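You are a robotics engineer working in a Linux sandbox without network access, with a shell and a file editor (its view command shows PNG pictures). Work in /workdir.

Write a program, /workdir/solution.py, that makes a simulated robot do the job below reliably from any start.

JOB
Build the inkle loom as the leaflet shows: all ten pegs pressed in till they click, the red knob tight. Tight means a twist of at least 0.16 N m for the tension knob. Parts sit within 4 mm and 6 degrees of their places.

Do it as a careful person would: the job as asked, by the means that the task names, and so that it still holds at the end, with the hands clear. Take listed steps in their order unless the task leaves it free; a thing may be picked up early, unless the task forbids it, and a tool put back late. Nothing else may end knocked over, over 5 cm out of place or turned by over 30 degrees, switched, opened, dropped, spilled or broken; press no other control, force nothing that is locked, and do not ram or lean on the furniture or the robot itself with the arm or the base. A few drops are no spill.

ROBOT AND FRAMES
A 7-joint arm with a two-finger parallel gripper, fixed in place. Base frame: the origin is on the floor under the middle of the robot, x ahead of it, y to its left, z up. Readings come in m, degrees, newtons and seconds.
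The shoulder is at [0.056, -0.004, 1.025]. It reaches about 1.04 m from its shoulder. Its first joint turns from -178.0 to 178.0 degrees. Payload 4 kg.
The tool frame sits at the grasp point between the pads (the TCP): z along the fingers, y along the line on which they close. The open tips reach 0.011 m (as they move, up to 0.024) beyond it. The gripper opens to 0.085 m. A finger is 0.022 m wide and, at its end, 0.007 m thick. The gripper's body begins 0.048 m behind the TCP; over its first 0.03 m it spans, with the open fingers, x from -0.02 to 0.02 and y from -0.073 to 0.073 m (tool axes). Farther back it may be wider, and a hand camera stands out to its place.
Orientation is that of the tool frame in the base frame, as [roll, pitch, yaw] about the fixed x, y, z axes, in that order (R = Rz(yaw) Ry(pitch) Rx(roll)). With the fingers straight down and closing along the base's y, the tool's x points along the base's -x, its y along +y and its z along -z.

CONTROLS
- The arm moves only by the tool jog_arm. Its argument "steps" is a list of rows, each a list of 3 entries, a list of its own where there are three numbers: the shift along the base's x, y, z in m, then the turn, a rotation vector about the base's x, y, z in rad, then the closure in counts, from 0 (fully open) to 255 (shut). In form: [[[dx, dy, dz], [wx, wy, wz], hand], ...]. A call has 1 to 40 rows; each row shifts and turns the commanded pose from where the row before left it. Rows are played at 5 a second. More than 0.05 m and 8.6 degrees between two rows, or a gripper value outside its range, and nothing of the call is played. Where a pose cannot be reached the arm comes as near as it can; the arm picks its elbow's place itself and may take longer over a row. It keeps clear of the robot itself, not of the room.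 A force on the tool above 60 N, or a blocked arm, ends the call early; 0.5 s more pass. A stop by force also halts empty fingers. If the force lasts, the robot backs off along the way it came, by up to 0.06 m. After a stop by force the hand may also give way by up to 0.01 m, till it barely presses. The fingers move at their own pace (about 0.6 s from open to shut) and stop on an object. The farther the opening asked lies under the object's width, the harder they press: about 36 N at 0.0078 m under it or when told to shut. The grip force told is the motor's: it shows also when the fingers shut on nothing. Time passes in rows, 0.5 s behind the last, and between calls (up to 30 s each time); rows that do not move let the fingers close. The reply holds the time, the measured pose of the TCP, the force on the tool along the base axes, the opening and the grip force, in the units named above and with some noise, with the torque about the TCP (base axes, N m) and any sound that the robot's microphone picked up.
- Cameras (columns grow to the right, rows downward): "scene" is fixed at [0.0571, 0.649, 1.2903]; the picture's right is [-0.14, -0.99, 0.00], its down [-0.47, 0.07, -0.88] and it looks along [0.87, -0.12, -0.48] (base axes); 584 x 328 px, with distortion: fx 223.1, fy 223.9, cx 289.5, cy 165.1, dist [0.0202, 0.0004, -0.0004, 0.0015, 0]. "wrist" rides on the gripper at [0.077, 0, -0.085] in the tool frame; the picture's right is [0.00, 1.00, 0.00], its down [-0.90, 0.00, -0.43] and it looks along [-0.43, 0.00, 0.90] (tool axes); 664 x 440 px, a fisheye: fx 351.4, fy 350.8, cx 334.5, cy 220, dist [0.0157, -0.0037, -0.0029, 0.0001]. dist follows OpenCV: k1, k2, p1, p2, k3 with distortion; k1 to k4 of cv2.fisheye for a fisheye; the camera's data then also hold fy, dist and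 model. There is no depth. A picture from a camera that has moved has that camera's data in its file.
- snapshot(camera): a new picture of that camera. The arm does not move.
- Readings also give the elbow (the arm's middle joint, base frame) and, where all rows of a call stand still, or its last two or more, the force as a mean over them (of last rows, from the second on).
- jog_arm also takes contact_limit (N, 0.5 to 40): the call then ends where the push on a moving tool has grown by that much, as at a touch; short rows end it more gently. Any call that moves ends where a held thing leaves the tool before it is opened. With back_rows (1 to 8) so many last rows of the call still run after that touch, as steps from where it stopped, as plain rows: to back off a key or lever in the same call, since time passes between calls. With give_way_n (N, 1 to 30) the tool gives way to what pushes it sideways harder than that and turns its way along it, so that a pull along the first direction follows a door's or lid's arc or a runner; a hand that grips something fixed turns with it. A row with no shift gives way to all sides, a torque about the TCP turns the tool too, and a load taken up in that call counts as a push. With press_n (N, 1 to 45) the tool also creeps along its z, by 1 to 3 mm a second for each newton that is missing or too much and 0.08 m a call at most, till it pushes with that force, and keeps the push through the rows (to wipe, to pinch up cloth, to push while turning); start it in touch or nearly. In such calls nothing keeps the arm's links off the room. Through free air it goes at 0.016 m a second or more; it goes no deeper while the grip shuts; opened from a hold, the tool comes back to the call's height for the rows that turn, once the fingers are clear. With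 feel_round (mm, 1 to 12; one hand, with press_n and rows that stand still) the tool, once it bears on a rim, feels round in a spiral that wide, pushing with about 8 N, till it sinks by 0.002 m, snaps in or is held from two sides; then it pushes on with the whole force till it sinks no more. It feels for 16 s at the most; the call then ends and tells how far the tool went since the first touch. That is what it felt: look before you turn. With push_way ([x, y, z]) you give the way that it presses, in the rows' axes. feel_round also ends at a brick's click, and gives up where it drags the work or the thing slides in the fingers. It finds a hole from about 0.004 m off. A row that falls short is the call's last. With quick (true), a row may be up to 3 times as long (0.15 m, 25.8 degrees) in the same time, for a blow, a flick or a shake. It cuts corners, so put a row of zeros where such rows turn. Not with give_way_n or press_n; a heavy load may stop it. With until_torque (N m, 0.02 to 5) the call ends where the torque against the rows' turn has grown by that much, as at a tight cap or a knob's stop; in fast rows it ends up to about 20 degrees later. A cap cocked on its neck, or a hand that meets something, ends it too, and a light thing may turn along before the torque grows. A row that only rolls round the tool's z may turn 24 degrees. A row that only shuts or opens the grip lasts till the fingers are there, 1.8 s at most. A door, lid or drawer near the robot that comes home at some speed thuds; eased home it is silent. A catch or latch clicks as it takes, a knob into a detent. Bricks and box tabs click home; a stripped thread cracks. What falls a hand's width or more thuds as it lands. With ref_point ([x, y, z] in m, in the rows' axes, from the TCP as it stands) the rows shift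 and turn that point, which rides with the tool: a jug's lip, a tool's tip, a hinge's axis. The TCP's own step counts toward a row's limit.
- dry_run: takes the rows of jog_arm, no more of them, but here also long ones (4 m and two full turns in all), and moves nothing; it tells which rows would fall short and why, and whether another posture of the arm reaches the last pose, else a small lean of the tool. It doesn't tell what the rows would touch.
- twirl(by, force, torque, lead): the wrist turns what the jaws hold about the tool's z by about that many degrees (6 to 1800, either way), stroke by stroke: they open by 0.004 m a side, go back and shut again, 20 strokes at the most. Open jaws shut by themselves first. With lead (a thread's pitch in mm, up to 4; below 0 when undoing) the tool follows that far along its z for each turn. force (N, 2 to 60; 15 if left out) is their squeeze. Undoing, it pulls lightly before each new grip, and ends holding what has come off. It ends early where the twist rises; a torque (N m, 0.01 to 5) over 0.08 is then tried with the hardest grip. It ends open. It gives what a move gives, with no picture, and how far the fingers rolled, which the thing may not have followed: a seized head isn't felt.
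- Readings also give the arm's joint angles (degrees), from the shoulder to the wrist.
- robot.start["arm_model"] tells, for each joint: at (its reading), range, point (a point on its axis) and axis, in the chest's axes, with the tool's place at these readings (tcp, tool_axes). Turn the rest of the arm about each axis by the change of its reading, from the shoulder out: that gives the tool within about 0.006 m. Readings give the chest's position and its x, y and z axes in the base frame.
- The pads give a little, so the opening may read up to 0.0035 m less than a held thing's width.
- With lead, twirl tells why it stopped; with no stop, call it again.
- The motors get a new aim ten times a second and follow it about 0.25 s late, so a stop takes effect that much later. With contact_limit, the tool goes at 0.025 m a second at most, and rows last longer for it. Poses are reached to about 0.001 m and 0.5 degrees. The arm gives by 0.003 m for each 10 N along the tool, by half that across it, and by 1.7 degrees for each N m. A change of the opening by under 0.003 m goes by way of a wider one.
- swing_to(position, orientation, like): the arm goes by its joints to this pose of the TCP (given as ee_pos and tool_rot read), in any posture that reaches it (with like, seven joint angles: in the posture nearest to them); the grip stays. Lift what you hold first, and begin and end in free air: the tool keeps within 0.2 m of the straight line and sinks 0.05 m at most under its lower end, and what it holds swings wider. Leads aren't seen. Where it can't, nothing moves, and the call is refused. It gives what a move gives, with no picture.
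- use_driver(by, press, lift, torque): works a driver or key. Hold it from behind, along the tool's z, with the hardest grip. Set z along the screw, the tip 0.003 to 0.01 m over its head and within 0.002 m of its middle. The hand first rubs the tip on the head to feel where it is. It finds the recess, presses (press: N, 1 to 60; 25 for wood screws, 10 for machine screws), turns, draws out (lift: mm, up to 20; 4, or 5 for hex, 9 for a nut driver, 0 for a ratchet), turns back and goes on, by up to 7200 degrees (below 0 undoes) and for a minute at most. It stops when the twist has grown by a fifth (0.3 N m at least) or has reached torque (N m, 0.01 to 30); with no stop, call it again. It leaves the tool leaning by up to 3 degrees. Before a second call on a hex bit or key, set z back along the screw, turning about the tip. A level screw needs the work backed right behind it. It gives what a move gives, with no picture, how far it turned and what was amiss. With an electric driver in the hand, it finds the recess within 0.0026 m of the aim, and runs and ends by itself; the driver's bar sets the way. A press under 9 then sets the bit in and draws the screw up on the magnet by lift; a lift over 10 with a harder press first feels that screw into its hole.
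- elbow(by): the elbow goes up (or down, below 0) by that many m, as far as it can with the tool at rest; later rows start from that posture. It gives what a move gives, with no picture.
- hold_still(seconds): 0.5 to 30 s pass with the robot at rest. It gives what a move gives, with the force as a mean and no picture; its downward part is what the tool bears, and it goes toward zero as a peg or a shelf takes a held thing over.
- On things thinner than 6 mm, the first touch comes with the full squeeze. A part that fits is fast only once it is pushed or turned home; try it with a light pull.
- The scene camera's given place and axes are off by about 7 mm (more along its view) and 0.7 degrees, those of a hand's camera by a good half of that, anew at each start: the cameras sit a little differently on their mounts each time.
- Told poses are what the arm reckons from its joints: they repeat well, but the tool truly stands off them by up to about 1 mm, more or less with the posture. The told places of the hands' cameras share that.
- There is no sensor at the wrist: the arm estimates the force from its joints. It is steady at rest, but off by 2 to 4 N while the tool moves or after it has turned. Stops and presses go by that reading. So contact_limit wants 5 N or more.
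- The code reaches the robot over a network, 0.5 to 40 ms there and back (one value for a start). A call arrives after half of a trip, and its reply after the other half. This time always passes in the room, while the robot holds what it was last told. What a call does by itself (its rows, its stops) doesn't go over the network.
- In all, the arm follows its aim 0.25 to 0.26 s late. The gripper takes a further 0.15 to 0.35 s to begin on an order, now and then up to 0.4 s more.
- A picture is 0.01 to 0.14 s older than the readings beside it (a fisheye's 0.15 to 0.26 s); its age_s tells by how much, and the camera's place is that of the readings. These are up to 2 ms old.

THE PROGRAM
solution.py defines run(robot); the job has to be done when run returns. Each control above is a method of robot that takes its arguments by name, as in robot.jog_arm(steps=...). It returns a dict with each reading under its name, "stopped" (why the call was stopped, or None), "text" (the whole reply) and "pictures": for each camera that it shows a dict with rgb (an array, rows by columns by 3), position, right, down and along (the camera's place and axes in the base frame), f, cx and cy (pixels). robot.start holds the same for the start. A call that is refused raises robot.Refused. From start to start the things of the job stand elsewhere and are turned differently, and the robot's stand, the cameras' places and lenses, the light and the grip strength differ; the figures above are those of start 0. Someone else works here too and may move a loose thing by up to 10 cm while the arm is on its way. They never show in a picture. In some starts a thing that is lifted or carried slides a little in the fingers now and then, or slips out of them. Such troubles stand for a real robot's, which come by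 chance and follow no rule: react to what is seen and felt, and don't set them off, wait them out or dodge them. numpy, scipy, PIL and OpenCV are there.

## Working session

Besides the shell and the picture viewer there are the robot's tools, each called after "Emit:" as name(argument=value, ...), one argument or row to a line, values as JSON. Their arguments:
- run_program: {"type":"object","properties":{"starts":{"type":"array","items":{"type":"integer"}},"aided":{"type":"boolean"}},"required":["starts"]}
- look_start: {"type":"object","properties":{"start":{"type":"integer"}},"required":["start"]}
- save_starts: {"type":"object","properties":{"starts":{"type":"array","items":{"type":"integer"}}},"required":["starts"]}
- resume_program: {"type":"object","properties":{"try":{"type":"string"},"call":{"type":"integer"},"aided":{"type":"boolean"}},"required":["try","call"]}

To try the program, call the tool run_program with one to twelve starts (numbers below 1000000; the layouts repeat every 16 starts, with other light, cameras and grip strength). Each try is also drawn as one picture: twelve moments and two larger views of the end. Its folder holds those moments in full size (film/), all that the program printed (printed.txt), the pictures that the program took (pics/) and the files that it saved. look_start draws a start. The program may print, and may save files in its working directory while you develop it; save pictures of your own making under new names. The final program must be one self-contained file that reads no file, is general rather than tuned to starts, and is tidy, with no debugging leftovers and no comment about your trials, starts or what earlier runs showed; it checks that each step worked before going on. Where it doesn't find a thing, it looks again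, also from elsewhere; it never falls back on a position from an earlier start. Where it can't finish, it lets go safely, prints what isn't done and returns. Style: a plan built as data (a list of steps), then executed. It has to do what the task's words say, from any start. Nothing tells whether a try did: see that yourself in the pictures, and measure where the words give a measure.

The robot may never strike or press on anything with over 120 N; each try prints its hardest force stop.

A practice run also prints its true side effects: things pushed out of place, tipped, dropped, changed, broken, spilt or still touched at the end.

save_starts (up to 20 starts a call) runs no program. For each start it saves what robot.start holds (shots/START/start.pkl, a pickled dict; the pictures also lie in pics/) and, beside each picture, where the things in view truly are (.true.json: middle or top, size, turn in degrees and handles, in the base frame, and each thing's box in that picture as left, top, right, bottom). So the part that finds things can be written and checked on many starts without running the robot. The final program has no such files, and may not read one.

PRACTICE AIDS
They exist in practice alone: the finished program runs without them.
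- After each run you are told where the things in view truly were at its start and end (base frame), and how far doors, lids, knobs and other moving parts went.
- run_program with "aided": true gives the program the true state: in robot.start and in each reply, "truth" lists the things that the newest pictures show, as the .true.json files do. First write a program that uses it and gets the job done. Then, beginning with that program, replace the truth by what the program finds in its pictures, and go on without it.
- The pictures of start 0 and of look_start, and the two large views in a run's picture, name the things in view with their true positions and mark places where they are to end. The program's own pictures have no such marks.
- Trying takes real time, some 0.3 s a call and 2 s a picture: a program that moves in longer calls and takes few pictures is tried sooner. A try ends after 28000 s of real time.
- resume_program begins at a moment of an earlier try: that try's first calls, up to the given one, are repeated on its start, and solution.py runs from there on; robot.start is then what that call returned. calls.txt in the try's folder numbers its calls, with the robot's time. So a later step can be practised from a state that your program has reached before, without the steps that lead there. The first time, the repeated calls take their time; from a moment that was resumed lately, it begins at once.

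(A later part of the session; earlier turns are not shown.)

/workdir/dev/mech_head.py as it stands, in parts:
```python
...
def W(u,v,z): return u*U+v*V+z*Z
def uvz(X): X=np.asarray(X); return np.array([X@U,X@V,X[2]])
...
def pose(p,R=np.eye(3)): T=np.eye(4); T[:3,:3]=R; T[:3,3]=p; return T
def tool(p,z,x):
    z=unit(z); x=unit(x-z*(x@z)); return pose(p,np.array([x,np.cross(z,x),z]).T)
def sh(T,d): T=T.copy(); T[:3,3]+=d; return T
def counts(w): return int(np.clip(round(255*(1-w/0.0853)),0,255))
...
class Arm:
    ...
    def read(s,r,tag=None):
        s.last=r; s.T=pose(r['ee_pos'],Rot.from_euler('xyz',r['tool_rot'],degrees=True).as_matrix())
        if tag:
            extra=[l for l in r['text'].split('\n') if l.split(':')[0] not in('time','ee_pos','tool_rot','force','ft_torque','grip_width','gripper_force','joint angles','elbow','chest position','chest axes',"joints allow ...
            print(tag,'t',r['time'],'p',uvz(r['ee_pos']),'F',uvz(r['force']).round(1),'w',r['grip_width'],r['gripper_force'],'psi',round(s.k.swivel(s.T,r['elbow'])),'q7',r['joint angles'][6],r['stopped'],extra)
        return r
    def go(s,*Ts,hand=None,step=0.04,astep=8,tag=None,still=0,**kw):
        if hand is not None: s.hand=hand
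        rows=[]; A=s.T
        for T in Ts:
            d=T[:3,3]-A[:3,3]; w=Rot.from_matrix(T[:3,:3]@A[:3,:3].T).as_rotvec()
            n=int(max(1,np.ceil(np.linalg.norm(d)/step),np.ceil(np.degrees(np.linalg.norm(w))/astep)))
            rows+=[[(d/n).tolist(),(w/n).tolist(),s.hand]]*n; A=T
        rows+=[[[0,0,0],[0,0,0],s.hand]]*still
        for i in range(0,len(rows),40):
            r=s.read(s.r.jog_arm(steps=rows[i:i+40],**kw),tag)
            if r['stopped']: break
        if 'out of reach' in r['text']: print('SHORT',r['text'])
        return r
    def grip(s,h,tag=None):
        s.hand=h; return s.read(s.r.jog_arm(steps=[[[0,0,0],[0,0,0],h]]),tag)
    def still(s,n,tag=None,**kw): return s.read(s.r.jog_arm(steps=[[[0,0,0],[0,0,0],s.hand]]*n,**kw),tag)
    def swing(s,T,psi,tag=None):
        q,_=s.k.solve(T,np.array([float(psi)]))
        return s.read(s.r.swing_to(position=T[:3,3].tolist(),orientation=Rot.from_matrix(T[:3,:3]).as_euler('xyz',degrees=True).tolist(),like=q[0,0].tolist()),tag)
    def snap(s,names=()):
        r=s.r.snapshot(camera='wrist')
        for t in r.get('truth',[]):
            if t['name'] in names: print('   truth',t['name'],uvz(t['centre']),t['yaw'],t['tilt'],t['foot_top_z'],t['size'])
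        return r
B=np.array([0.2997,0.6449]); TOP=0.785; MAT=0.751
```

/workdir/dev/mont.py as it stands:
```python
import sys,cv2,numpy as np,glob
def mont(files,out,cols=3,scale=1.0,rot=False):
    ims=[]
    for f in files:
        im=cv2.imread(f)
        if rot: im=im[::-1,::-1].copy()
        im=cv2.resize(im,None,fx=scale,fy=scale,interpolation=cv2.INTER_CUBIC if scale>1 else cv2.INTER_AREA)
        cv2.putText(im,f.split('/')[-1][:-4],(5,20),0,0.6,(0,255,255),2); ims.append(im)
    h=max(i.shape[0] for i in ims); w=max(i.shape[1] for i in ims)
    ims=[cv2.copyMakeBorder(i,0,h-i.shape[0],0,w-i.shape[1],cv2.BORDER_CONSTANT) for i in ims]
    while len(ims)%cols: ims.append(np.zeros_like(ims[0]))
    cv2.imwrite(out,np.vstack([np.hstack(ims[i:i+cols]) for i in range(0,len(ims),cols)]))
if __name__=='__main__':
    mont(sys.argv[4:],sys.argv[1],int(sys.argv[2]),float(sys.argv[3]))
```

Emit:
resume_program(
  try="runs/006_start13",
  call=52,
  aided=true,
)

```text
start 13: the program ran to its end; ended at 303 s after 23 calls; force stops 0; side effects: loom short is still touched; picture: runs/007_start13/film.png
truly, at the start (base frame, m): short post middle [0.754, -0.009, 0.758], turned -45.0 degrees; tall post middle [0.899, -0.069, 0.758], turned -45.0 degrees; medium post middle [0.82, -0.046, 0.758], turned -45.0 degrees; tension block middle [0.418, 0.193, 0.762], turned 27.0 degrees; brass washer middle [0.569, 0.131, 0.76], turned -45.0 degrees; warp peg middle [0.294, 0.421, 0.763], turned -45.0 degrees; warp peg middle [0.323, 0.392, 0.763], turned -45.0 degrees; warp peg middle [0.353, 0.362, 0.763], turned -45.0 degrees; warp peg middle [0.383, 0.332, 0.763], turned -45.0 degrees; warp peg middle [0.412, 0.302, 0.763], turned -45.0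 degrees; warp peg middle [0.386, 0.513, 0.763], turned -45.0 degrees; warp peg middle [0.415, 0.483, 0.763], turned -45.0 degrees; warp peg middle [0.445, 0.454, 0.763], turned -45.0 degrees; warp peg middle [0.475, 0.424, 0.763], turned -45.0 degrees; warp peg middle [0.504, 0.394, 0.763], turned -45.0 degrees; tension knob middle [0.714, 0.055, 0.759], turned 28.0 degrees
truly, at the end (base frame, m): short post middle [0.586, 0.354, 0.842], turned -45.0 degrees; tall post middle [0.899, -0.069, 0.758], turned -45.0 degrees; medium post middle [0.82, -0.046, 0.758], turned -45.0 degrees; tension block middle [0.694, 0.205, 0.796], turned -45.0 degrees; brass washer middle [0.715, 0.227, 0.808], turned -45.0 degrees; warp peg middle [0.294, 0.421, 0.763], turned -45.0 degrees; warp peg middle [0.323, 0.392, 0.763], turned -45.0 degrees; warp peg middle [0.353, 0.362, 0.763], turned -45.0 degrees; warp peg middle [0.383, 0.332, 0.763], turned -45.0 degrees; warp peg middle [0.413, 0.302, 0.763], turned -45.0 degrees; warp peg middle [0.386, 0.513, 0.763], turned -45.0 degrees; warp peg middle [0.415, 0.483, 0.763], turned -45.0 degrees; warp peg middle [0.445, 0.454, 0.763], turned -45.0 degrees; warp peg middle [0.475, 0.424, 0.763], turned -45.0 degrees; warp peg middle [0.504, 0.394, 0.763], turned -45.0 degrees; tension knob middle [0.715, 0.227, 0.817], turned -77.0 degrees
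hover t 254.8 p [0.5405 0.5267 0.9257] F [-1.1  0.6 -1.7] w 0.06 0.0 psi -12 q7 46.3 None []
down t 257.1 p [0.5403 0.528  0.7755] F [-0.3 -1.1 -1.1] w 0.06 0.0 psi -11 q7 47.0 None []
grip t 258.7 p [0.5403 0.528  0.7756] F [-0.3 -0.7 -1.5] w 0.04 39.9 psi -11 q7 47.0 None ['mean force: [-0.64, -0.48, -1.5]']
lift t 260.0 p [0.54   0.5277 0.8544] F [ 0.1  0.5 -3.5] w 0.04 41.2 psi -11 q7 46.5 None []
   truth short post [0.5402 0.5275 0.837 ] -45.0 0 [0.83, 0.845] [0.04, 0.114, 0.015]
turn t 265.3 p [0.4296 0.5181 0.8665] F [-1.1 -0.8 -0.6] w 0.04 40.6 psi 27 q7 -130.1 None []
lay t 268.1 p [0.4301 0.5176 0.7755] F [ 1.7  0.1 -0.3] w 0.04 40.8 psi 27 q7 -129.3 None []
open t 269.2 p [0.4301 0.5177 0.7736] F [ 0.8  1.  -2.1] w 0.06 0.0 psi 27 q7 -129.3 None ['mean force: [1.04, -0.62, -1.32]']
   truth short post [0.4299 0.519  0.758 ] 135.0 0 [0.751, 0.766] [0.04, 0.114, 0.015]
swing t 283.7 p [0.4295 0.4835 0.9256] F [ 0.4  2.8 -1.8] w 0.06 0.0 psi 40 q7 121.0 None []
down t 285.9 p [0.4299 0.4825 0.7757] F [-0.8  2.5 -1.4] w 0.06 0.0 psi 43 q7 138.8 None []
grip t 287.9 p [0.4304 0.4823 0.7755] F [-0.3  2.5 -1.2] w 0.04 40.3 psi 43 q7 138.6 None ['mean force: [1.59, 1.69, -1.11]']
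lift t 289.6 p [0.4288 0.4837 0.8761] F [ 0.4  1.9 -2.3] w 0.04 40.9 psi 41 q7 128.1 None []
   truth short post [0.4292 0.5197 0.859 ] 135.0 0 [0.851, 0.867] [0.04, 0.114, 0.015]
1 [[  21.   54.   59.  106. -100.   79.  128.]
 [  73.   42.   77.  128. -107.   60.   22.]
 [  73.   42.   77.  128. -107.   60.  -68.]]
-1 [[  21.   54.   59.  106. -100.   79.  128.]
 [  73.   42.   77.  128. -107.   60. -158.]
 [  73.   42.   77.  128. -107.   60.  -68.]]
roll t 299.7 p [0.1637 0.5474 0.9371] F [-1.1 -0.6 -1.6] w 0.04 40.3 psi -9 q7 156.3 None []
   truth short post [0.1633 0.565  0.901 ] -45.0 90 [0.844, 0.958] [0.04, 0.114, 0.015]
near t 301.9 p [0.1645 0.6477 0.8829] F [-1.8 -0.8 -1.5] w 0.04 40.3 psi -3 q7 152.7 None []
   truth short post [0.164  0.6647 0.847 ] -45.0 90 [0.79, 0.904] [0.04, 0.114, 0.015]
insert t 303.4 p [0.1642 0.6473 0.8779] F [ 1.1 -2.1  3.3] w 0.04 40.2 psi -2 q7 153.5 stopped in row 5: the force on the tool changed by as much as was asked; the commanded pose now lies on the row's line, as far along as the tool got ["stopped in row 5: the force on the tool changed by as much as was asked; the commanded pose now lies on the row's line, as far along as the tool got"]
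   truth short post [0.164  0.6647 0.842 ] -45.0 90 [0.785, 0.899] [0.04, 0.114, 0.015]
```

```bash
cd /workdir && ls runs/007_start13/pics/ | tr '\n' ' '; tail -3 runs/007_start13/calls.txt; F=($(ls runs/007_start13/pics/*wrist.png)); python3 dev/mont.py tmp/a.png 2 1.2 ${F[@]: -4}
```

```text
065_wrist.json 065_wrist.png 071_wrist.json 071_wrist.png 078_wrist.json 078_wrist.png 084_wrist.json 084_wrist.png 087_wrist.json 087_wrist.png 089_wrist.json 089_wrist.png 091_wrist.json 091_wrist.png 73 301.9 s snapshot
74 303.4 s jog_arm
75 303.4 s snapshot
```

View /workdir/tmp/a.png

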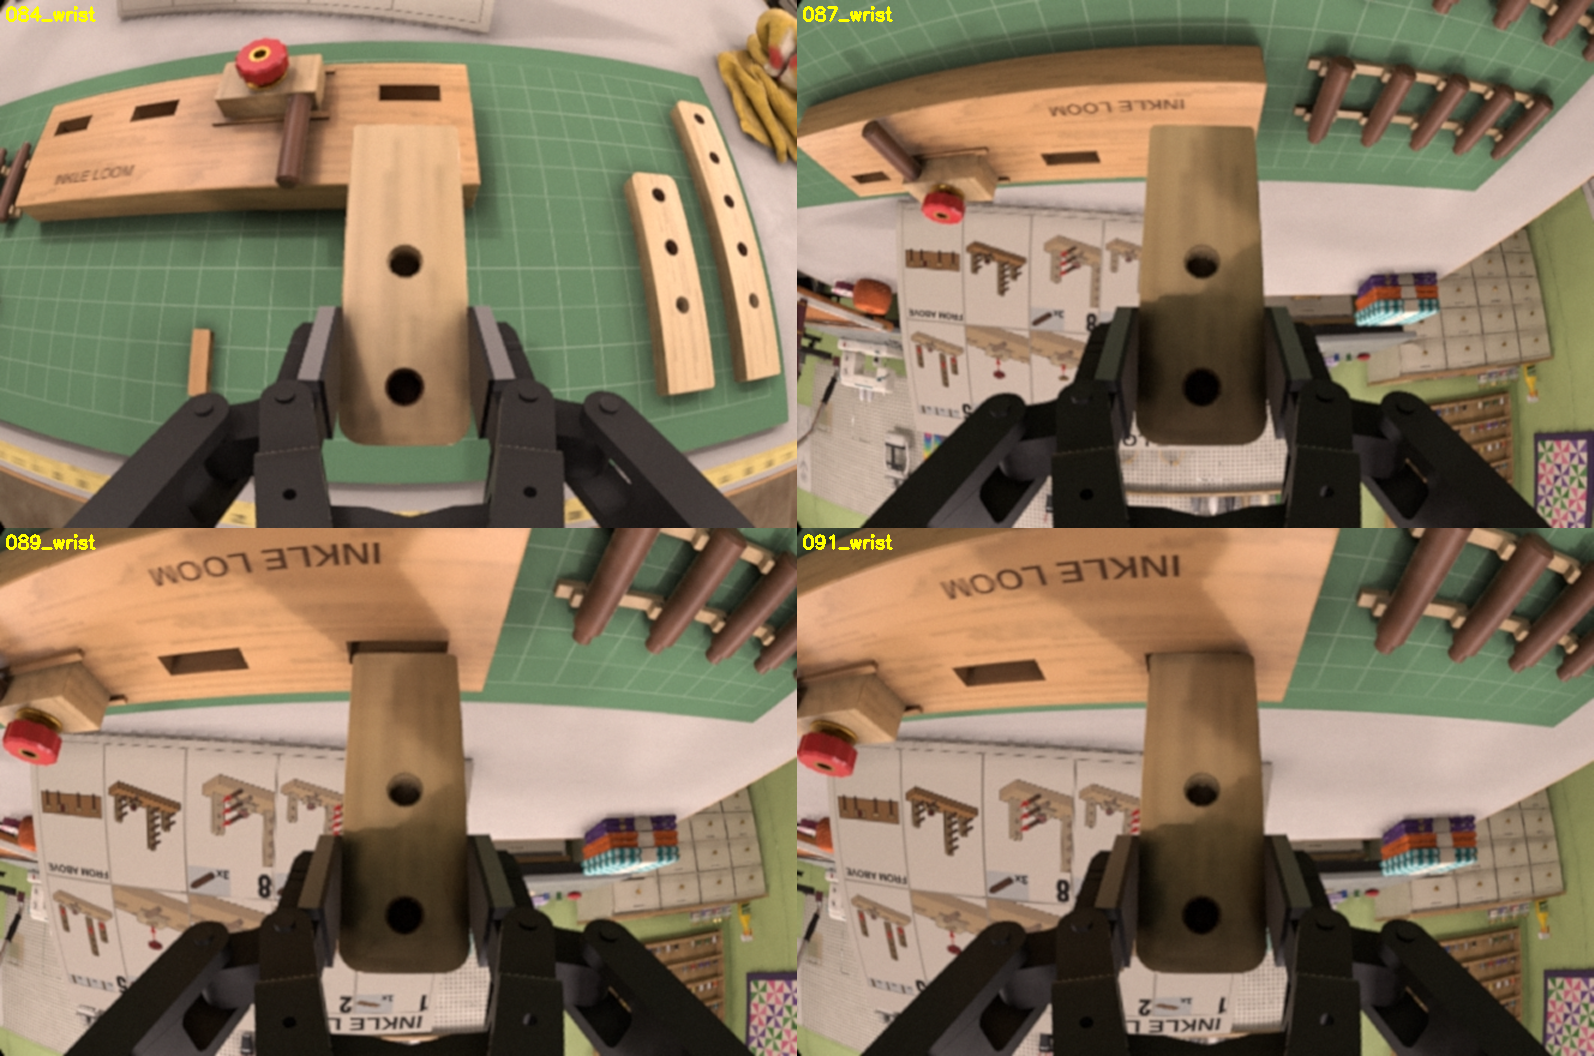

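```bash
cd /workdir && python3 - <<'EOF'
s=open('dev/mech_head.py').read()
a=s.index('    def go(s'); b=s.index('    def grip(')
s=s[:a]+'''    def go(s,*Ts,hand=None,step=0.04,astep=8,tag=None,still=0,**kw):
        if hand is not None: s.hand=hand
        rows=[]; A=s.T
        for T in Ts:
            d=T[:3,3]-A[:3,3]; w=Rot.from_matrix(T[:3,:3]@A[:3,:3].T).as_rotvec()
            n=int(max(1,np.ceil(np.linalg.norm(d)/step),np.ceil(np.degrees(np.linalg.norm(w))/astep)))
            rows+=[[(d/n).tolist(),(w/n).tolist(),s.hand]]*n; A=T
        rows+=[[[0,0,0],[0,0,0],s.hand]]*still
        for i in range(0,len(rows),40):
            r=s.read(s.r.jog_arm(steps=rows[i:i+40],**kw),tag)
            if r['stopped']: break
        if 'out of reach' in r['text']: print('SHORT',r['text'])
        return r
'''+s[b:]
open('dev/mech_head.py','w').write(s)
EOF
cat dev/mech_head.py > solution.py && cat >> solution.py <<'EOF'
def run(robot):
    A=Arm(robot)
    A.still(5,'feel',press_n=15,feel_round=3,push_way=[0,0,-1]); A.snap(['short post'])
    A.still(10,'press',press_n=25,push_way=[0,0,-1]); A.snap(['short post'])
    A.still(10,'press',press_n=40,push_way=[0,0,-1]); A.snap(['short post'])
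    A.grip(counts(0.06),'open'); A.snap(['short post'])
    A.go(sh(A.T,-A.T[:3,2]*0.1),tag='back'); r=A.snap(['short post','loom base'])
    z0=[t for t in r['truth'] if t['name']=='short post'][0]['foot_top_z'][0]
    t=np.radians(15); zt=V*np.sin(t)-Z*np.cos(t)
    for k,(off,zz) in enumerate([(0.0,0.056),(0.0015,0.096)]):
        c=W(B[0]-0.222-0.042*k,B[1]-0.140,0.763)
        tip=c+V*0.0405
        G=tool(c-V*0.026-zt*0.016,zt,-V)
        if k==0: A.swing(sh(G,Z*0.2),50,'swing')
        A.go(sh(G,Z*0.10),hand=counts(0.026),tag='hover'); A.snap()
        A.go(sh(G,Z*0.02),G,step=0.02,tag='down'); A.grip(255,'grip'); hold=A.T[:3,3]-tip
        A.go(sh(G,Z*0.06),step=0.02,tag='lift'); A.snap()
        H=W(B[0]-0.135+off,B[1]+0.020-0.0075,z0+zz)
        P=pose(H+hold,G[:3,:3])
        A.go(sh(P,-V*0.03),tag='front'); A.go(sh(P,-V*0.004),step=0.01,tag='near');A.go(sh(P,-V*0.004),step=0.01,tag='near'); print(uvz(P[:3,3])); A.snap()
        A.go(sh(P,V*0.014),step=0.002,contact_limit=8,tag='insert'); A.snap()
        A.still(5,'feel',press_n=20,feel_round=3,push_way=V.tolist()); r=A.snap(['short post','loom base'])
        A.still(8,'press',press_n=35,push_way=V.tolist()); r=A.snap(['short post','loom base'])
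        A.grip(counts(0.03),'open'); A.go(sh(A.T,-V*0.04+Z*0.05),tag='back'); r=A.snap(['short post','loom base'])
        print([(uvz(t['centre']),t['tilt']) for t in r['truth'] if t['name']=='warp peg' and t['centre'][2]>0.78])
EOF
```

```text
(no output)
```

Emit:
resume_program(
  try="runs/007_start13",
  call=75,
  aided=true,
)

```text
start 13: the program ran to its end; ended at 386 s after 49 calls; force stops 0; side effects: none; picture: runs/008_start13/film.png
truly, at the start (base frame, m): short post middle [0.754, -0.009, 0.758], turned -45.0 degrees; tall post middle [0.899, -0.069, 0.758], turned -45.0 degrees; medium post middle [0.82, -0.046, 0.758], turned -45.0 degrees; tension block middle [0.418, 0.193, 0.762], turned 27.0 degrees; brass washer middle [0.569, 0.131, 0.76], turned -45.0 degrees; warp peg middle [0.294, 0.421, 0.763], turned -45.0 degrees; warp peg middle [0.323, 0.392, 0.763], turned -45.0 degrees; warp peg middle [0.353, 0.362, 0.763], turned -45.0 degrees; warp peg middle [0.383, 0.332, 0.763], turned -45.0 degrees; warp peg middle [0.412, 0.302, 0.763], turned -45.0 degrees; warp peg middle [0.386, 0.513, 0.763], turned -45.0 degrees; warp peg middle [0.415, 0.483, 0.763], turned -45.0 degrees; warp peg middle [0.445, 0.454, 0.763], turned -45.0 degrees; warp peg middle [0.475, 0.424, 0.763], turned -45.0 degrees; warp peg middle [0.504, 0.394, 0.763], turned -45.0 degrees; tension knob middle [0.714, 0.055, 0.759], turned 28.0 degrees
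truly, at the end (base frame, m): short post middle [0.768, 0.399, 0.817], turned -55.0 degrees; tall post middle [1.008, -0.068, 0.76], turned -54.0 degrees; medium post middle [0.934, -0.031, 0.76], turned -55.0 degrees; tension block middle [0.848, 0.235, 0.797], turned -55.0 degrees; brass washer middle [0.872, 0.253, 0.809], turned -54.0 degrees; warp peg middle [0.504, 0.525, 0.763], turned -58.0 degrees; warp peg middle [0.526, 0.49, 0.764], turned -55.0 degrees; warp peg middle [0.542, 0.471, 0.764], turned 127.0 degrees; warp peg middle [0.559, 0.429, 0.764], turned 146.0 degrees; warp peg middle [0.641, 0.405, 0.759], turned -18.0 degrees; warp peg middle [0.598, 0.592, 0.763], turned -54.0 degrees; warp peg middle [0.623, 0.559, 0.763], turned -54.0 degrees; warp peg middle [0.647, 0.524, 0.763], turned -54.0 degrees; warp peg middle [0.672, 0.49, 0.764], turned -54.0 degrees; warp peg middle [0.694, 0.454, 0.764], turned -54.0 degrees; tension knob middle [0.873, 0.253, 0.818], turned -87.0 degrees
n row 5: the force on the tool changed by as much as was asked; the commanded pose now lies on the row's line, as far along as the tool got"]
feel t 353.4 p [0.1469 0.669  0.8589] F [0.2 1.5 1.3] w 0.0144 36.7 psi 56 q7 -138.5 None ['mean force: [-3.17, -1.43, -14.08]', 'the tool went since the first touch: [0.0419, 0.0657, 0.0293]', 'heard: thud']
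   truth short post [0.2609 0.8252 0.817 ] -55.0 90 [0.76, 0.874] [0.04, 0.114, 0.015]
press t 355.5 p [0.1468 0.7164 0.8578] F [-0.  -0.6 -0.9] w 0.0144 37.4 psi 57 q7 -146.7 None ['mean force: [-0.02, 0.15, -0.5]']
   truth short post [0.2609 0.8252 0.817 ] -55.0 90 [0.76, 0.874] [0.04, 0.114, 0.015]
open t 356.4 p [0.1468 0.7164 0.858 ] F [-0.8 -0.1 -1.2] w 0.03 0.0 psi 57 q7 -146.2 None ['mean force: [-0.57, 0.09, -1.12]']
back t 357.3 p [0.1465 0.6764 0.9073] F [ 1.   0.1 -0.8] w 0.03 0.0 psi 55 q7 -142.4 None []
   truth short post [0.2609 0.8252 0.817 ] -55.0 90 [0.76, 0.874] [0.04, 0.114, 0.015]
[]
hover t 359.2 p [0.0361 0.4752 0.8792] F [ 0.2 -0.2 -1.8] w 0.026 0.1 psi 45 q7 -120.2 None []
down t 361.1 p [0.0367 0.4743 0.7783] F [ 1.1 -1.1  1. ] w 0.026 0.1 psi 44 q7 -102.2 None []
grip t 362.4 p [0.0359 0.4745 0.7784] F [ 0.1 -0.4  0.4] w 0.0 32.6 psi 44 q7 -102.4 None ['mean force: [-0.08, -0.7, 0.42]']
lift t 363.9 p [0.0356 0.4752 0.8387] F [-0.1  0.6 -0.9] w 0.0 33.0 psi 44 q7 -114.0 None []
front t 365.2 p [0.167  0.5566 0.8698] F [0.1 1.2 0.4] w 0.0 33.7 psi 47 q7 -112.1 None []
near t 366.3 p [0.1655 0.5821 0.8699] F [0.9 1.1 0.1] w 0.0 32.7 psi 48 q7 -114.3 None []
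near t 367.1 p [0.1662 0.5832 0.8713] F [0.7 0.7 1.2] w 0.0 32.5 psi 48 q7 -115.6 None []
[0.1664 0.5865 0.8704]
insert t 369.4 p [0.1674 0.5996 0.8703] F [-0.9  0.1 -1.1] w 0.0 32.7 psi 49 q7 -117.6 None []
feel t 381.9 p [0.1667 0.6796 0.8703] F [-1.3 -1.6 -1.4] w 0.0 32.8 psi 52 q7 -129.2 None ['mean force: [-1.51, -0.34, -1.68]']
   truth short post [0.2609 0.8252 0.817 ] -55.0 90 [0.76, 0.874] [0.04, 0.114, 0.015]
press t 384.0 p [0.1668 0.7285 0.8707] F [-0.4  0.4  0.5] w 0.0 32.8 psi 54 q7 -137.1 None ['mean force: [-0.97, 0.39, -0.8]']
   truth short post [0.2609 0.8252 0.817 ] -55.0 90 [0.76, 0.874] [0.04, 0.114, 0.015]
open t 385.2 p [0.167  0.7283 0.8704] F [-1.1 -0.  -0.9] w 0.03 0.0 psi 54 q7 -137.1 None ['mean force: [-0.36, 0.89, -0.5]']
back t 386.1 p [0.1666 0.6882 0.9196] F [-1.3 -1.  -3.2] w 0.03 0.1 psi 51 q7 -134.1 None []
   truth short post [0.2609 0.8252 0.817 ] -55.0 90 [0.76, 0.874] [0.04, 0.114, 0.015]
[]
```

```bash
cat /workdir/runs/008*/printed.txt | head -20 | cut -c1-600
```

```text
feel t 310.4 p [0.1655 0.6471 0.8508] F [1.5 0.1 1. ] w 0.04 40.1 psi 2 q7 158.5 stopped in row 5: it sank and bears again, or is held from two sides; the commanded pose is now the measured one ['mean force: [0.29, -1.39, 6.96]', 'the tool went since the first touch: [0.0008, -0.0012, -0.0266]', 'stopped in row 5: it sank and bears again, or is held from two sides; the commanded pose is now the measured one']
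   truth short post [0.1662 0.6654 0.816 ] -45.0 91 [0.759, 0.873] [0.04, 0.114, 0.015]
press t 312.9 p [0.1658 0.6503 0.85  ] F [-1.6 -6.2 25.2] w 0.04 40.0 psi 3 q7 160.0 None ['mean force: [-5.05, -3.98, 20.41]']
   truth short post [0.1655 0.6675 0.816 ] -45.0 88 [0.759, 0.873] [0.04, 0.114, 0.015]
press t 315.4 p [0.1657 0.6521 0.848 ] F [ -2.3 -11.4  39.3] w 0.04 40.4 psi 4 q7 161.4 None ['mean force: [-9.61, -6.3, 36.78]']
   truth short post [0.1655 0.6689 0.816 ] -45.0 87 [0.759, 0.873] [0.04, 0.114, 0.015]
open t 316.6 p [0.1661 0.6478 0.8175] F [1.4 0.  0.2] w 0.06 0.0 psi 4 q7 160.7 None ['mean force: [-1.73, -2.18, 10.47]']
   truth short post [0.1655 0.6661 0.816 ] -45.0 90 [0.759, 0.873] [0.04, 0.114, 0.015]
back t 317.8 p [0.1653 0.5732 0.885 ] F [0.4 1.  0.7] w 0.06 0.0 psi 4 q7 156.3 None []
   truth short post [0.1655 0.6661 0.816 ] -45.0 90 [0.759, 0.873] [0.04, 0.114, 0.015]
swing t 332.6 p [0.0777 0.4748 0.9784] F [2.7 2.8 0.4] w 0.06 0.1 psi 48 q7 -124.5 None []
hover t 333.9 p [0.0778 0.4742 0.8785] F [1.8 2.3 0.6] w 0.026 0.1 psi 46 q7 -112.2 None []
down t 335.9 p [0.0779 0.4757 0.7811] F [1.6 1.2 9.4] w 0.0264 1.0 psi 47 q7 -95.5 None []
grip t 337.5 p [0.0779 0.4755 0.7813] F [-0.3  2.4  8.9] w 0.0228 40.5 psi 47 q7 -95.0 None ['mean force: [1.55, 1.09, 9.23]']
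lift t 338.8 p [0.0817 0.4734 0.8328] F [  9.3   8.  -18.6] w 0.0228 40.7 psi 47 q7 -104.1 None []
front t 340.0 p [0.1574 0.5547 0.8313] F [ -2.   -0.6 -17.3] w 0.0228 40.4 psi 51 q7 -108.6 None []
near t 341.1 p [0.162  0.5827 0.8332] F [ -6.2  -2.5 -14.7] w 0.0232 40.7 psi 51 q7 -110.9 None []
near t 341.8 p [0.1638 0.5839 0.8328] F [ -7.3  -3.  -15.3] w 0.0232 41.1 psi 51 q7 -110.8 None []
[0.1649 0.5875 0.8333]
insert t 343.3 p [0.1659 0.5865 0.8284] F [  0.9   2.8 -17.3] w 0.0232 40.9 psi 51 q7 -112.0 stopped in row 5: the force on the tool changed by as much as was asked; the commanded pose now lies on the row's line, as far along as the tool got ["stopped in row 5: the force on the tool changed by as much as was asked; the commanded pose now lies on the row's line, as far along as the tool got"]
```

```bash
cd /workdir && F=($(ls runs/008_start13/pics/*wrist.png)); python3 dev/mont.py tmp/a.png 3 0.8 ${F[@]:1:9}
```

```text
(no output)
```

View /workdir/tmp/a.png

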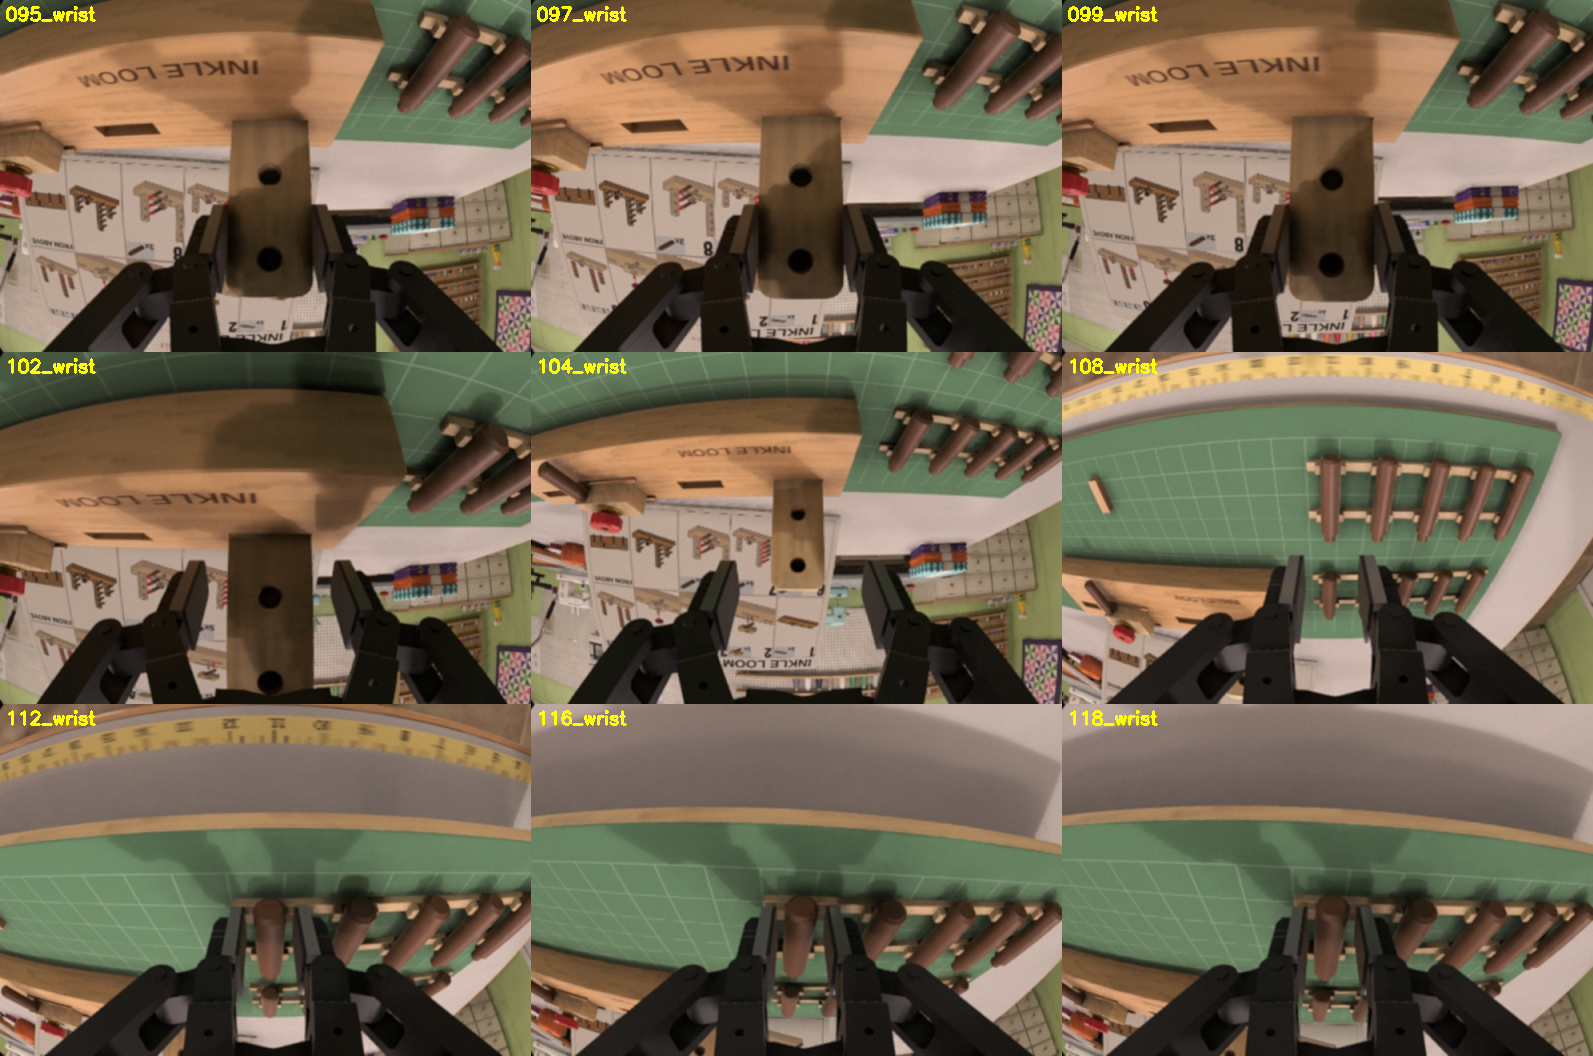

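```bash
cd /workdir && cat dev/mech_head.py > solution.py && cat >> solution.py <<'EOF'
def peg(A,k,mu,zz,off,name,first=False):
    t=np.radians(15); zt=V*np.sin(t)-Z*np.cos(t)
    c=W(B[0]-0.222-0.042*k,B[1]-0.140,0.763)
    tip=c+V*0.0405
    G=tool(c-V*0.007-zt*0.016,zt,-V)
    if first: A.swing(sh(G,Z*0.2),50,'swing')
    A.go(sh(G,Z*0.08),hand=counts(0.026))
    A.go(sh(G,Z*0.02),G,step=0.02,tag='down'); r=A.grip(255,'grip'); hold=A.T[:3,3]-tip
    if r['grip_width']>0.017: return
    A.go(sh(G,Z*0.06),step=0.02,tag='lift'); A.snap()
    H=W(B[0]+mu+off,B[1]+0.020-0.0075,0.759+zz)
    P=pose(H+hold,G[:3,:3])
    A.go(sh(P,-V*0.1),sh(P,-V*0.03)); A.go(sh(P,-V*0.004),step=0.01,tag='near'); print(uvz(P[:3,3])); A.snap()
    A.go(sh(P,V*0.014),step=0.002,contact_limit=5,tag='insert'); A.snap()
    A.still(5,'feel',press_n=12,feel_round=3,push_way=V.tolist()); r=A.snap([name,'loom base','tension knob'])
    for i in range(6):
        if 'click' in A.last['text']: break
        A.go(sh(A.T,V*0.003),step=0.003,still=2,tag='push')
    A.snap([name,'loom base','tension knob'])
    A.still(5,'relax',give_way_n=1.5)
    A.grip(counts(0.03),'open'); A.go(sh(A.T,-V*0.04+Z*0.05),tag='back'); r=A.snap([name,'loom base','tension knob'])
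    print([(uvz(t['centre']),t['tilt']) for t in r['truth'] if t['name']=='warp peg' and t['centre'][2]>0.78])
def run(robot):
    A=Arm(robot)
    A.still(5,'feel',press_n=15,feel_round=3,push_way=[0,0,-1]); A.snap(['short post','tension knob'])
    A.still(5,'relax',give_way_n=1.5)
    A.grip(counts(0.06),'open')
    A.go(sh(A.T,-A.T[:3,2]*0.1),tag='back'); r=A.snap(['short post','loom base'])
    peg(A,0,-0.135,0.056,0.0,'short post',True)
    peg(A,1,-0.135,0.096,0.0015,'short post')
EOF
```

```text
(no output)
```

Emit:
resume_program(
  try="runs/007_start13",
  call=75,
  aided=true,
)

```text
start 13: the program ran to its end; ended at 394 s after 53 calls; force stops 0; side effects: none; picture: runs/009_start13/film.png
truly, at the start (base frame, m): short post middle [0.754, -0.009, 0.758], turned -45.0 degrees; tall post middle [0.899, -0.069, 0.758], turned -45.0 degrees; medium post middle [0.82, -0.046, 0.758], turned -45.0 degrees; tension block middle [0.418, 0.193, 0.762], turned 27.0 degrees; brass washer middle [0.569, 0.131, 0.76], turned -45.0 degrees; warp peg middle [0.294, 0.421, 0.763], turned -45.0 degrees; warp peg middle [0.323, 0.392, 0.763], turned -45.0 degrees; warp peg middle [0.353, 0.362, 0.763], turned -45.0 degrees; warp peg middle [0.383, 0.332, 0.763], turned -45.0 degrees; warp peg middle [0.412, 0.302, 0.763], turned -45.0 degrees; warp peg middle [0.386, 0.513, 0.763], turned -45.0 degrees; warp peg middle [0.415, 0.483, 0.763], turned -45.0 degrees; warp peg middle [0.445, 0.454, 0.763], turned -45.0 degrees; warp peg middle [0.475, 0.424, 0.763], turned -45.0 degrees; warp peg middle [0.504, 0.394, 0.763], turned -45.0 degrees; tension knob middle [0.714, 0.055, 0.759], turned 28.0 degrees
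truly, at the end (base frame, m): short post middle [0.664, 0.42, 0.816], turned -65.0 degrees; tall post middle [0.9, -0.069, 0.758], turned -45.0 degrees; medium post middle [0.82, -0.045, 0.758], turned -45.0 degrees; tension block middle [0.713, 0.244, 0.796], turned -65.0 degrees; brass washer middle [0.74, 0.257, 0.808], turned -65.0 degrees; warp peg middle [0.294, 0.421, 0.763], turned -45.0 degrees; warp peg middle [0.324, 0.392, 0.763], turned -45.0 degrees; warp peg middle [0.353, 0.362, 0.763], turned -45.0 degrees; warp peg middle [0.655, 0.302, 0.792], turned -146.0 degrees; warp peg middle [0.629, 0.403, 0.814], turned -64.0 degrees; warp peg middle [0.386, 0.513, 0.763], turned -45.0 degrees; warp peg middle [0.415, 0.484, 0.763], turned -45.0 degrees; warp peg middle [0.445, 0.454, 0.763], turned -45.0 degrees; warp peg middle [0.475, 0.424, 0.763], turned -45.0 degrees; warp peg middle [0.505, 0.395, 0.763], turned -45.0 degrees; tension knob middle [0.74, 0.257, 0.817], turned -97.0 degrees
817 ] -92.0 0 [0.809, 0.825] [0.032, 0.032, 0.016]
[(array([0.1626, 0.7043, 0.815 ]), 90)]
down t 363.0 p [0.0364 0.4935 0.7785] F [ 0.7 -0.6  0.1] w 0.026 0.1 psi 45 q7 -105.6 None []
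grip t 364.1 p [0.0365 0.4934 0.7784] F [0.6 0.1 0.8] w 0.0144 41.1 psi 45 q7 -105.6 None ['mean force: [0.54, -0.54, 0.7]']
lift t 365.4 p [0.0348 0.4937 0.8393] F [0.8 1.1 1.6] w 0.0144 41.0 psi 44 q7 -116.2 None []
near t 368.3 p [0.1662 0.6005 0.8703] F [ 2.3 -0.4 -0.2] w 0.0144 40.9 psi 49 q7 -117.4 None []
[0.167  0.6054 0.8704]
insert t 370.8 p [0.1673 0.6198 0.8707] F [-0.6 -0.1 -0.1] w 0.0144 40.8 psi 49 q7 -120.6 None []
feel t 383.3 p [0.1688 0.6997 0.87  ] F [ 1.3 -1.1  0.1] w 0.0144 40.9 psi 53 q7 -132.8 None ['mean force: [-1.66, -0.92, 0.99]']
   truth short post [0.1718 0.7559 0.816 ] -62.0 87 [0.758, 0.874] [0.04, 0.114, 0.015]
   truth tension knob [0.3451 0.7014 0.817 ] -95.0 1 [0.808, 0.826] [0.032, 0.032, 0.016]
push t 384.4 p [0.1683 0.702  0.869 ] F [ 1.4 -1.8  0.5] w 0.0144 40.4 psi 53 q7 -133.3 None ['mean force: [-0.42, -2.61, 0.69]']
push t 385.6 p [0.1689 0.7054 0.8692] F [ 0.1 -3.1 -1.3] w 0.0144 40.7 psi 53 q7 -133.8 None ['mean force: [-1.97, -2.51, -1.14]']
push t 386.7 p [0.1686 0.7079 0.8692] F [ 0.7 -3.5 -1.5] w 0.0144 40.9 psi 53 q7 -134.2 None ['mean force: [-2.24, -2.82, -1.66]']
push t 387.8 p [0.1686 0.7113 0.8689] F [-1.1 -3.  -0.6] w 0.0144 41.0 psi 53 q7 -134.8 None ['mean force: [-2.22, -1.78, -0.81]']
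push t 388.9 p [0.1684 0.7138 0.8691] F [-0.6 -3.6 -1.2] w 0.0144 40.7 psi 53 q7 -135.1 None ['mean force: [-2.74, -2.25, -1.08]']
push t 390.0 p [0.1687 0.717  0.8691] F [ 0.6 -2.5 -0.7] w 0.0144 40.9 psi 53 q7 -135.7 None ['mean force: [-1.64, -2.32, -0.19]']
   truth short post [0.1718 0.7715 0.815 ] -65.0 86 [0.757, 0.874] [0.04, 0.114, 0.015]
   truth tension knob [0.3415 0.7078 0.817 ] -97.0 2 [0.808, 0.826] [0.032, 0.032, 0.016]
relax t 391.5 p [0.1686 0.7171 0.8692] F [ 2.3 -2.6 -1.3] w 0.0144 40.8 psi 53 q7 -135.7 None ['mean force: [-0.36, -3.73, -1.39]']
open t 392.6 p [0.1668 0.7186 0.8701] F [-0.1 -0.1 -0.1] w 0.03 0.0 psi 53 q7 -135.0 None ['mean force: [-0.1, -1.66, -0.51]']
back t 393.6 p [0.1668 0.678  0.9207] F [-0.6  0.4 -0.8] w 0.03 0.1 psi 51 q7 -132.5 None []
   truth short post [0.1725 0.7665 0.816 ] -65.0 91 [0.759, 0.873] [0.04, 0.114, 0.015]
   truth tension knob [0.3415 0.705  0.817 ] -97.0 0 [0.809, 0.825] [0.032, 0.032, 0.016]
[(array([0.2496, 0.6767, 0.792 ]), 90), (array([0.1598, 0.7297, 0.814 ]), 92)]
```

```bash
cat /workdir/runs/009*/printed.txt | sed "s/\['mean force[^]]*\]'/[/; s/; the commanded pose[^]]*//g; s/the force on the tool changed by as much as was asked/CONTACT/g" | cut -c1-250 | head -40
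```

```text
feel t 311.3 p [0.1661 0.6471 0.8508] F [-0.  -0.6  0.5] w 0.04 40.7 psi 2 q7 158.3 stopped in row 5: it sank and bears again, or is held from two sides]', 'stopped in row 5: it sank and bears again, or is held from two sides]
   truth short post [0.1662 0.6654 0.816 ] -45.0 91 [0.759, 0.873] [0.04, 0.114, 0.015]
   truth tension knob [0.3451 0.6661 0.817 ] -77.0 0 [0.809, 0.825] [0.032, 0.032, 0.016]
relax t 312.9 p [0.166  0.6471 0.8508] F [0.  0.3 0.8] w 0.04 41.0 psi 2 q7 158.3 None []
open t 314.0 p [0.166  0.6471 0.8507] F [-0.1 -0.1 -0.2] w 0.06 0.1 psi 2 q7 158.3 None []
back t 315.2 p [0.1651 0.5737 0.9179] F [0.5 0.6 0.4] w 0.06 0.1 psi 1 q7 151.0 None []
   truth short post [0.1655 0.6661 0.816 ] -45.0 90 [0.759, 0.873] [0.04, 0.114, 0.015]
swing t 329.9 p [0.0782 0.4938 0.9781] F [0.5 3.  0.8] w 0.06 0.1 psi 47 q7 -126.7 None []
down t 332.7 p [0.0776 0.4933 0.7779] F [2.3 1.8 1.5] w 0.026 0.1 psi 46 q7 -98.8 None []
grip t 333.8 p [0.0776 0.4932 0.7779] F [2.2 2.3 0.7] w 0.0144 41.0 psi 46 q7 -98.8 None []
lift t 335.1 p [0.0775 0.4948 0.8384] F [3.6 4.3 1. ] w 0.0144 40.9 psi 46 q7 -108.8 None []
near t 337.7 p [0.1642 0.601  0.8301] F [1.3 1.8 1.1] w 0.0144 40.7 psi 50 q7 -113.5 None []
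[0.1646 0.6052 0.8299]
insert t 340.4 p [0.1643 0.6161 0.83  ] F [ 1.6  0.6 -0.5] w 0.0144 40.7 psi 51 q7 -116.3 stopped in row 10: CONTACT]
feel t 349.2 p [0.164  0.6779 0.8339] F [-0.5 -3.6  1.4] w 0.0144 41.4 psi 56 q7 -135.0 None [, 'the tool went since the first touch: [0.0414, 0.0419, 0.0037]', 'heard: snap']
   truth short post [0.1676 0.7262 0.817 ] -56.0 88 [0.759, 0.875] [0.04, 0.114, 0.015]
   truth tension knob [0.3451 0.6887 0.817 ] -89.0 0 [0.809, 0.825] [0.032, 0.032, 0.016]
push t 350.3 p [0.1643 0.6811 0.834 ] F [ 0.3 -3.8 -0.3] w 0.0144 40.4 psi 56 q7 -135.6 None []
push t 351.4 p [0.1647 0.6838 0.8341] F [ 0.3 -5.4  1. ] w 0.0144 40.5 psi 56 q7 -136.1 None []
push t 352.5 p [0.1648 0.6863 0.8339] F [ 0.7 -4.5  0. ] w 0.0144 41.5 psi 56 q7 -136.6 None []
push t 353.6 p [0.1652 0.6897 0.8339] F [ 1.  -3.4  0.4] w 0.0144 41.4 psi 56 q7 -137.2 None []
push t 354.7 p [0.1655 0.6918 0.8339] F [ 1.2 -4.  -0.2] w 0.0144 40.8 psi 56 q7 -137.6 None []
push t 355.8 p [0.1657 0.6952 0.8336] F [ 1.  -4.5 -0.9] w 0.0144 40.0 psi 56 q7 -138.3 None []
   truth short post [0.1704 0.7446 0.817 ] -60.0 88 [0.759, 0.875] [0.04, 0.114, 0.015]
   truth tension knob [0.3451 0.6958 0.817 ] -92.0 0 [0.809, 0.825] [0.032, 0.032, 0.016]
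relax t 357.4 p [0.1657 0.6954 0.8335] F [ 1.3 -5.3  0.4] w 0.0144 40.7 psi 56 q7 -138.3 None []
open t 358.7 p [0.1657 0.6951 0.8337] F [ 0.4  0.3 -1. ] w 0.03 0.0 psi 56 q7 -138.3 None []
back t 359.6 p [0.1638 0.657  0.884 ] F [ 2.5  0.6 -0.1] w 0.03 0.1 psi 54 q7 -134.3 None []
   truth short post [0.1704 0.7418 0.816 ] -60.0 91 [0.759, 0.873] [0.04, 0.114, 0.015]
   truth tension knob [0.3451 0.6958 0.817 ] -92.0 0 [0.809, 0.825] [0.032, 0.032, 0.016]
[(array([0.1626, 0.7043, 0.815 ]), 90)]
down t 363.0 p [0.0364 0.4935 0.7785] F [ 0.7 -0.6  0.1] w 0.026 0.1 psi 45 q7 -105.6 None []
grip t 364.1 p [0.0365 0.4934 0.7784] F [0.6 0.1 0.8] w 0.0144 41.1 psi 45 q7 -105.6 None []
lift t 365.4 p [0.0348 0.4937 0.8393] F [0.8 1.1 1.6] w 0.0144 41.0 psi 44 q7 -116.2 None []
near t 368.3 p [0.1662 0.6005 0.8703] F [ 2.3 -0.4 -0.2] w 0.0144 40.9 psi 49 q7 -117.4 None []
[0.167  0.6054 0.8704]
insert t 370.8 p [0.1673 0.6198 0.8707] F [-0.6 -0.1 -0.1] w 0.0144 40.8 psi 49 q7 -120.6 None []
feel t 383.3 p [0.1688 0.6997 0.87  ] F [ 1.3 -1.1  0.1] w 0.0144 40.9 psi 53 q7 -132.8 None []
   truth short post [0.1718 0.7559 0.816 ] -62.0 87 [0.758, 0.874] [0.04, 0.114, 0.015]
   truth tension knob [0.3451 0.7014 0.817 ] -95.0 1 [0.808, 0.826] [0.032, 0.032, 0.016]
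```

```bash
cd /workdir && F=($(ls runs/009_start13/pics/*wrist.png)); echo ${F[@]} | tr ' ' '\n' | xargs -n1 basename | tr '\n' ' '; python3 dev/mont.py tmp/a.png 2 1.2 ${F[@]:3:4}; grep -n "" runs/009_start13/calls.txt | sed -n '75,100p' | cut -d: -f2 | tr '\n' ';'
```

```text
094_wrist.png 096_wrist.png 100_wrist.png 107_wrist.png 110_wrist.png 112_wrist.png 115_wrist.png 122_wrist.png 126_wrist.png 131_wrist.png 135_wrist.png 137_wrist.png 139_wrist.png 147_wrist.png 151_wrist.png 75 303.4 s snapshot;76 311.3 s jog_arm;77 311.3 s snapshot;78 312.9 s jog_arm;79 314.0 s jog_arm;80 315.2 s jog_arm;81 315.2 s snapshot;82 329.9 s swing_to;83 331.0 s jog_arm;84 332.7 s jog_arm;85 333.8 s jog_arm;86 335.1 s jog_arm;87 335.1 s snapshot;88 336.6 s jog_arm;89 337.7 s jog_arm;90 337.7 s snapshot;91 340.4 s jog_arm;92 340.4 s snapshot;93 349.2 s jog_arm;94 349.2 s snapshot;95 350.3 s jog_arm;96 351.4 s jog_arm;97 352.5 s jog_arm;98 353.6 s jog_arm;99 354.7 s jog_arm;100 355.8 s jog_arm;
```

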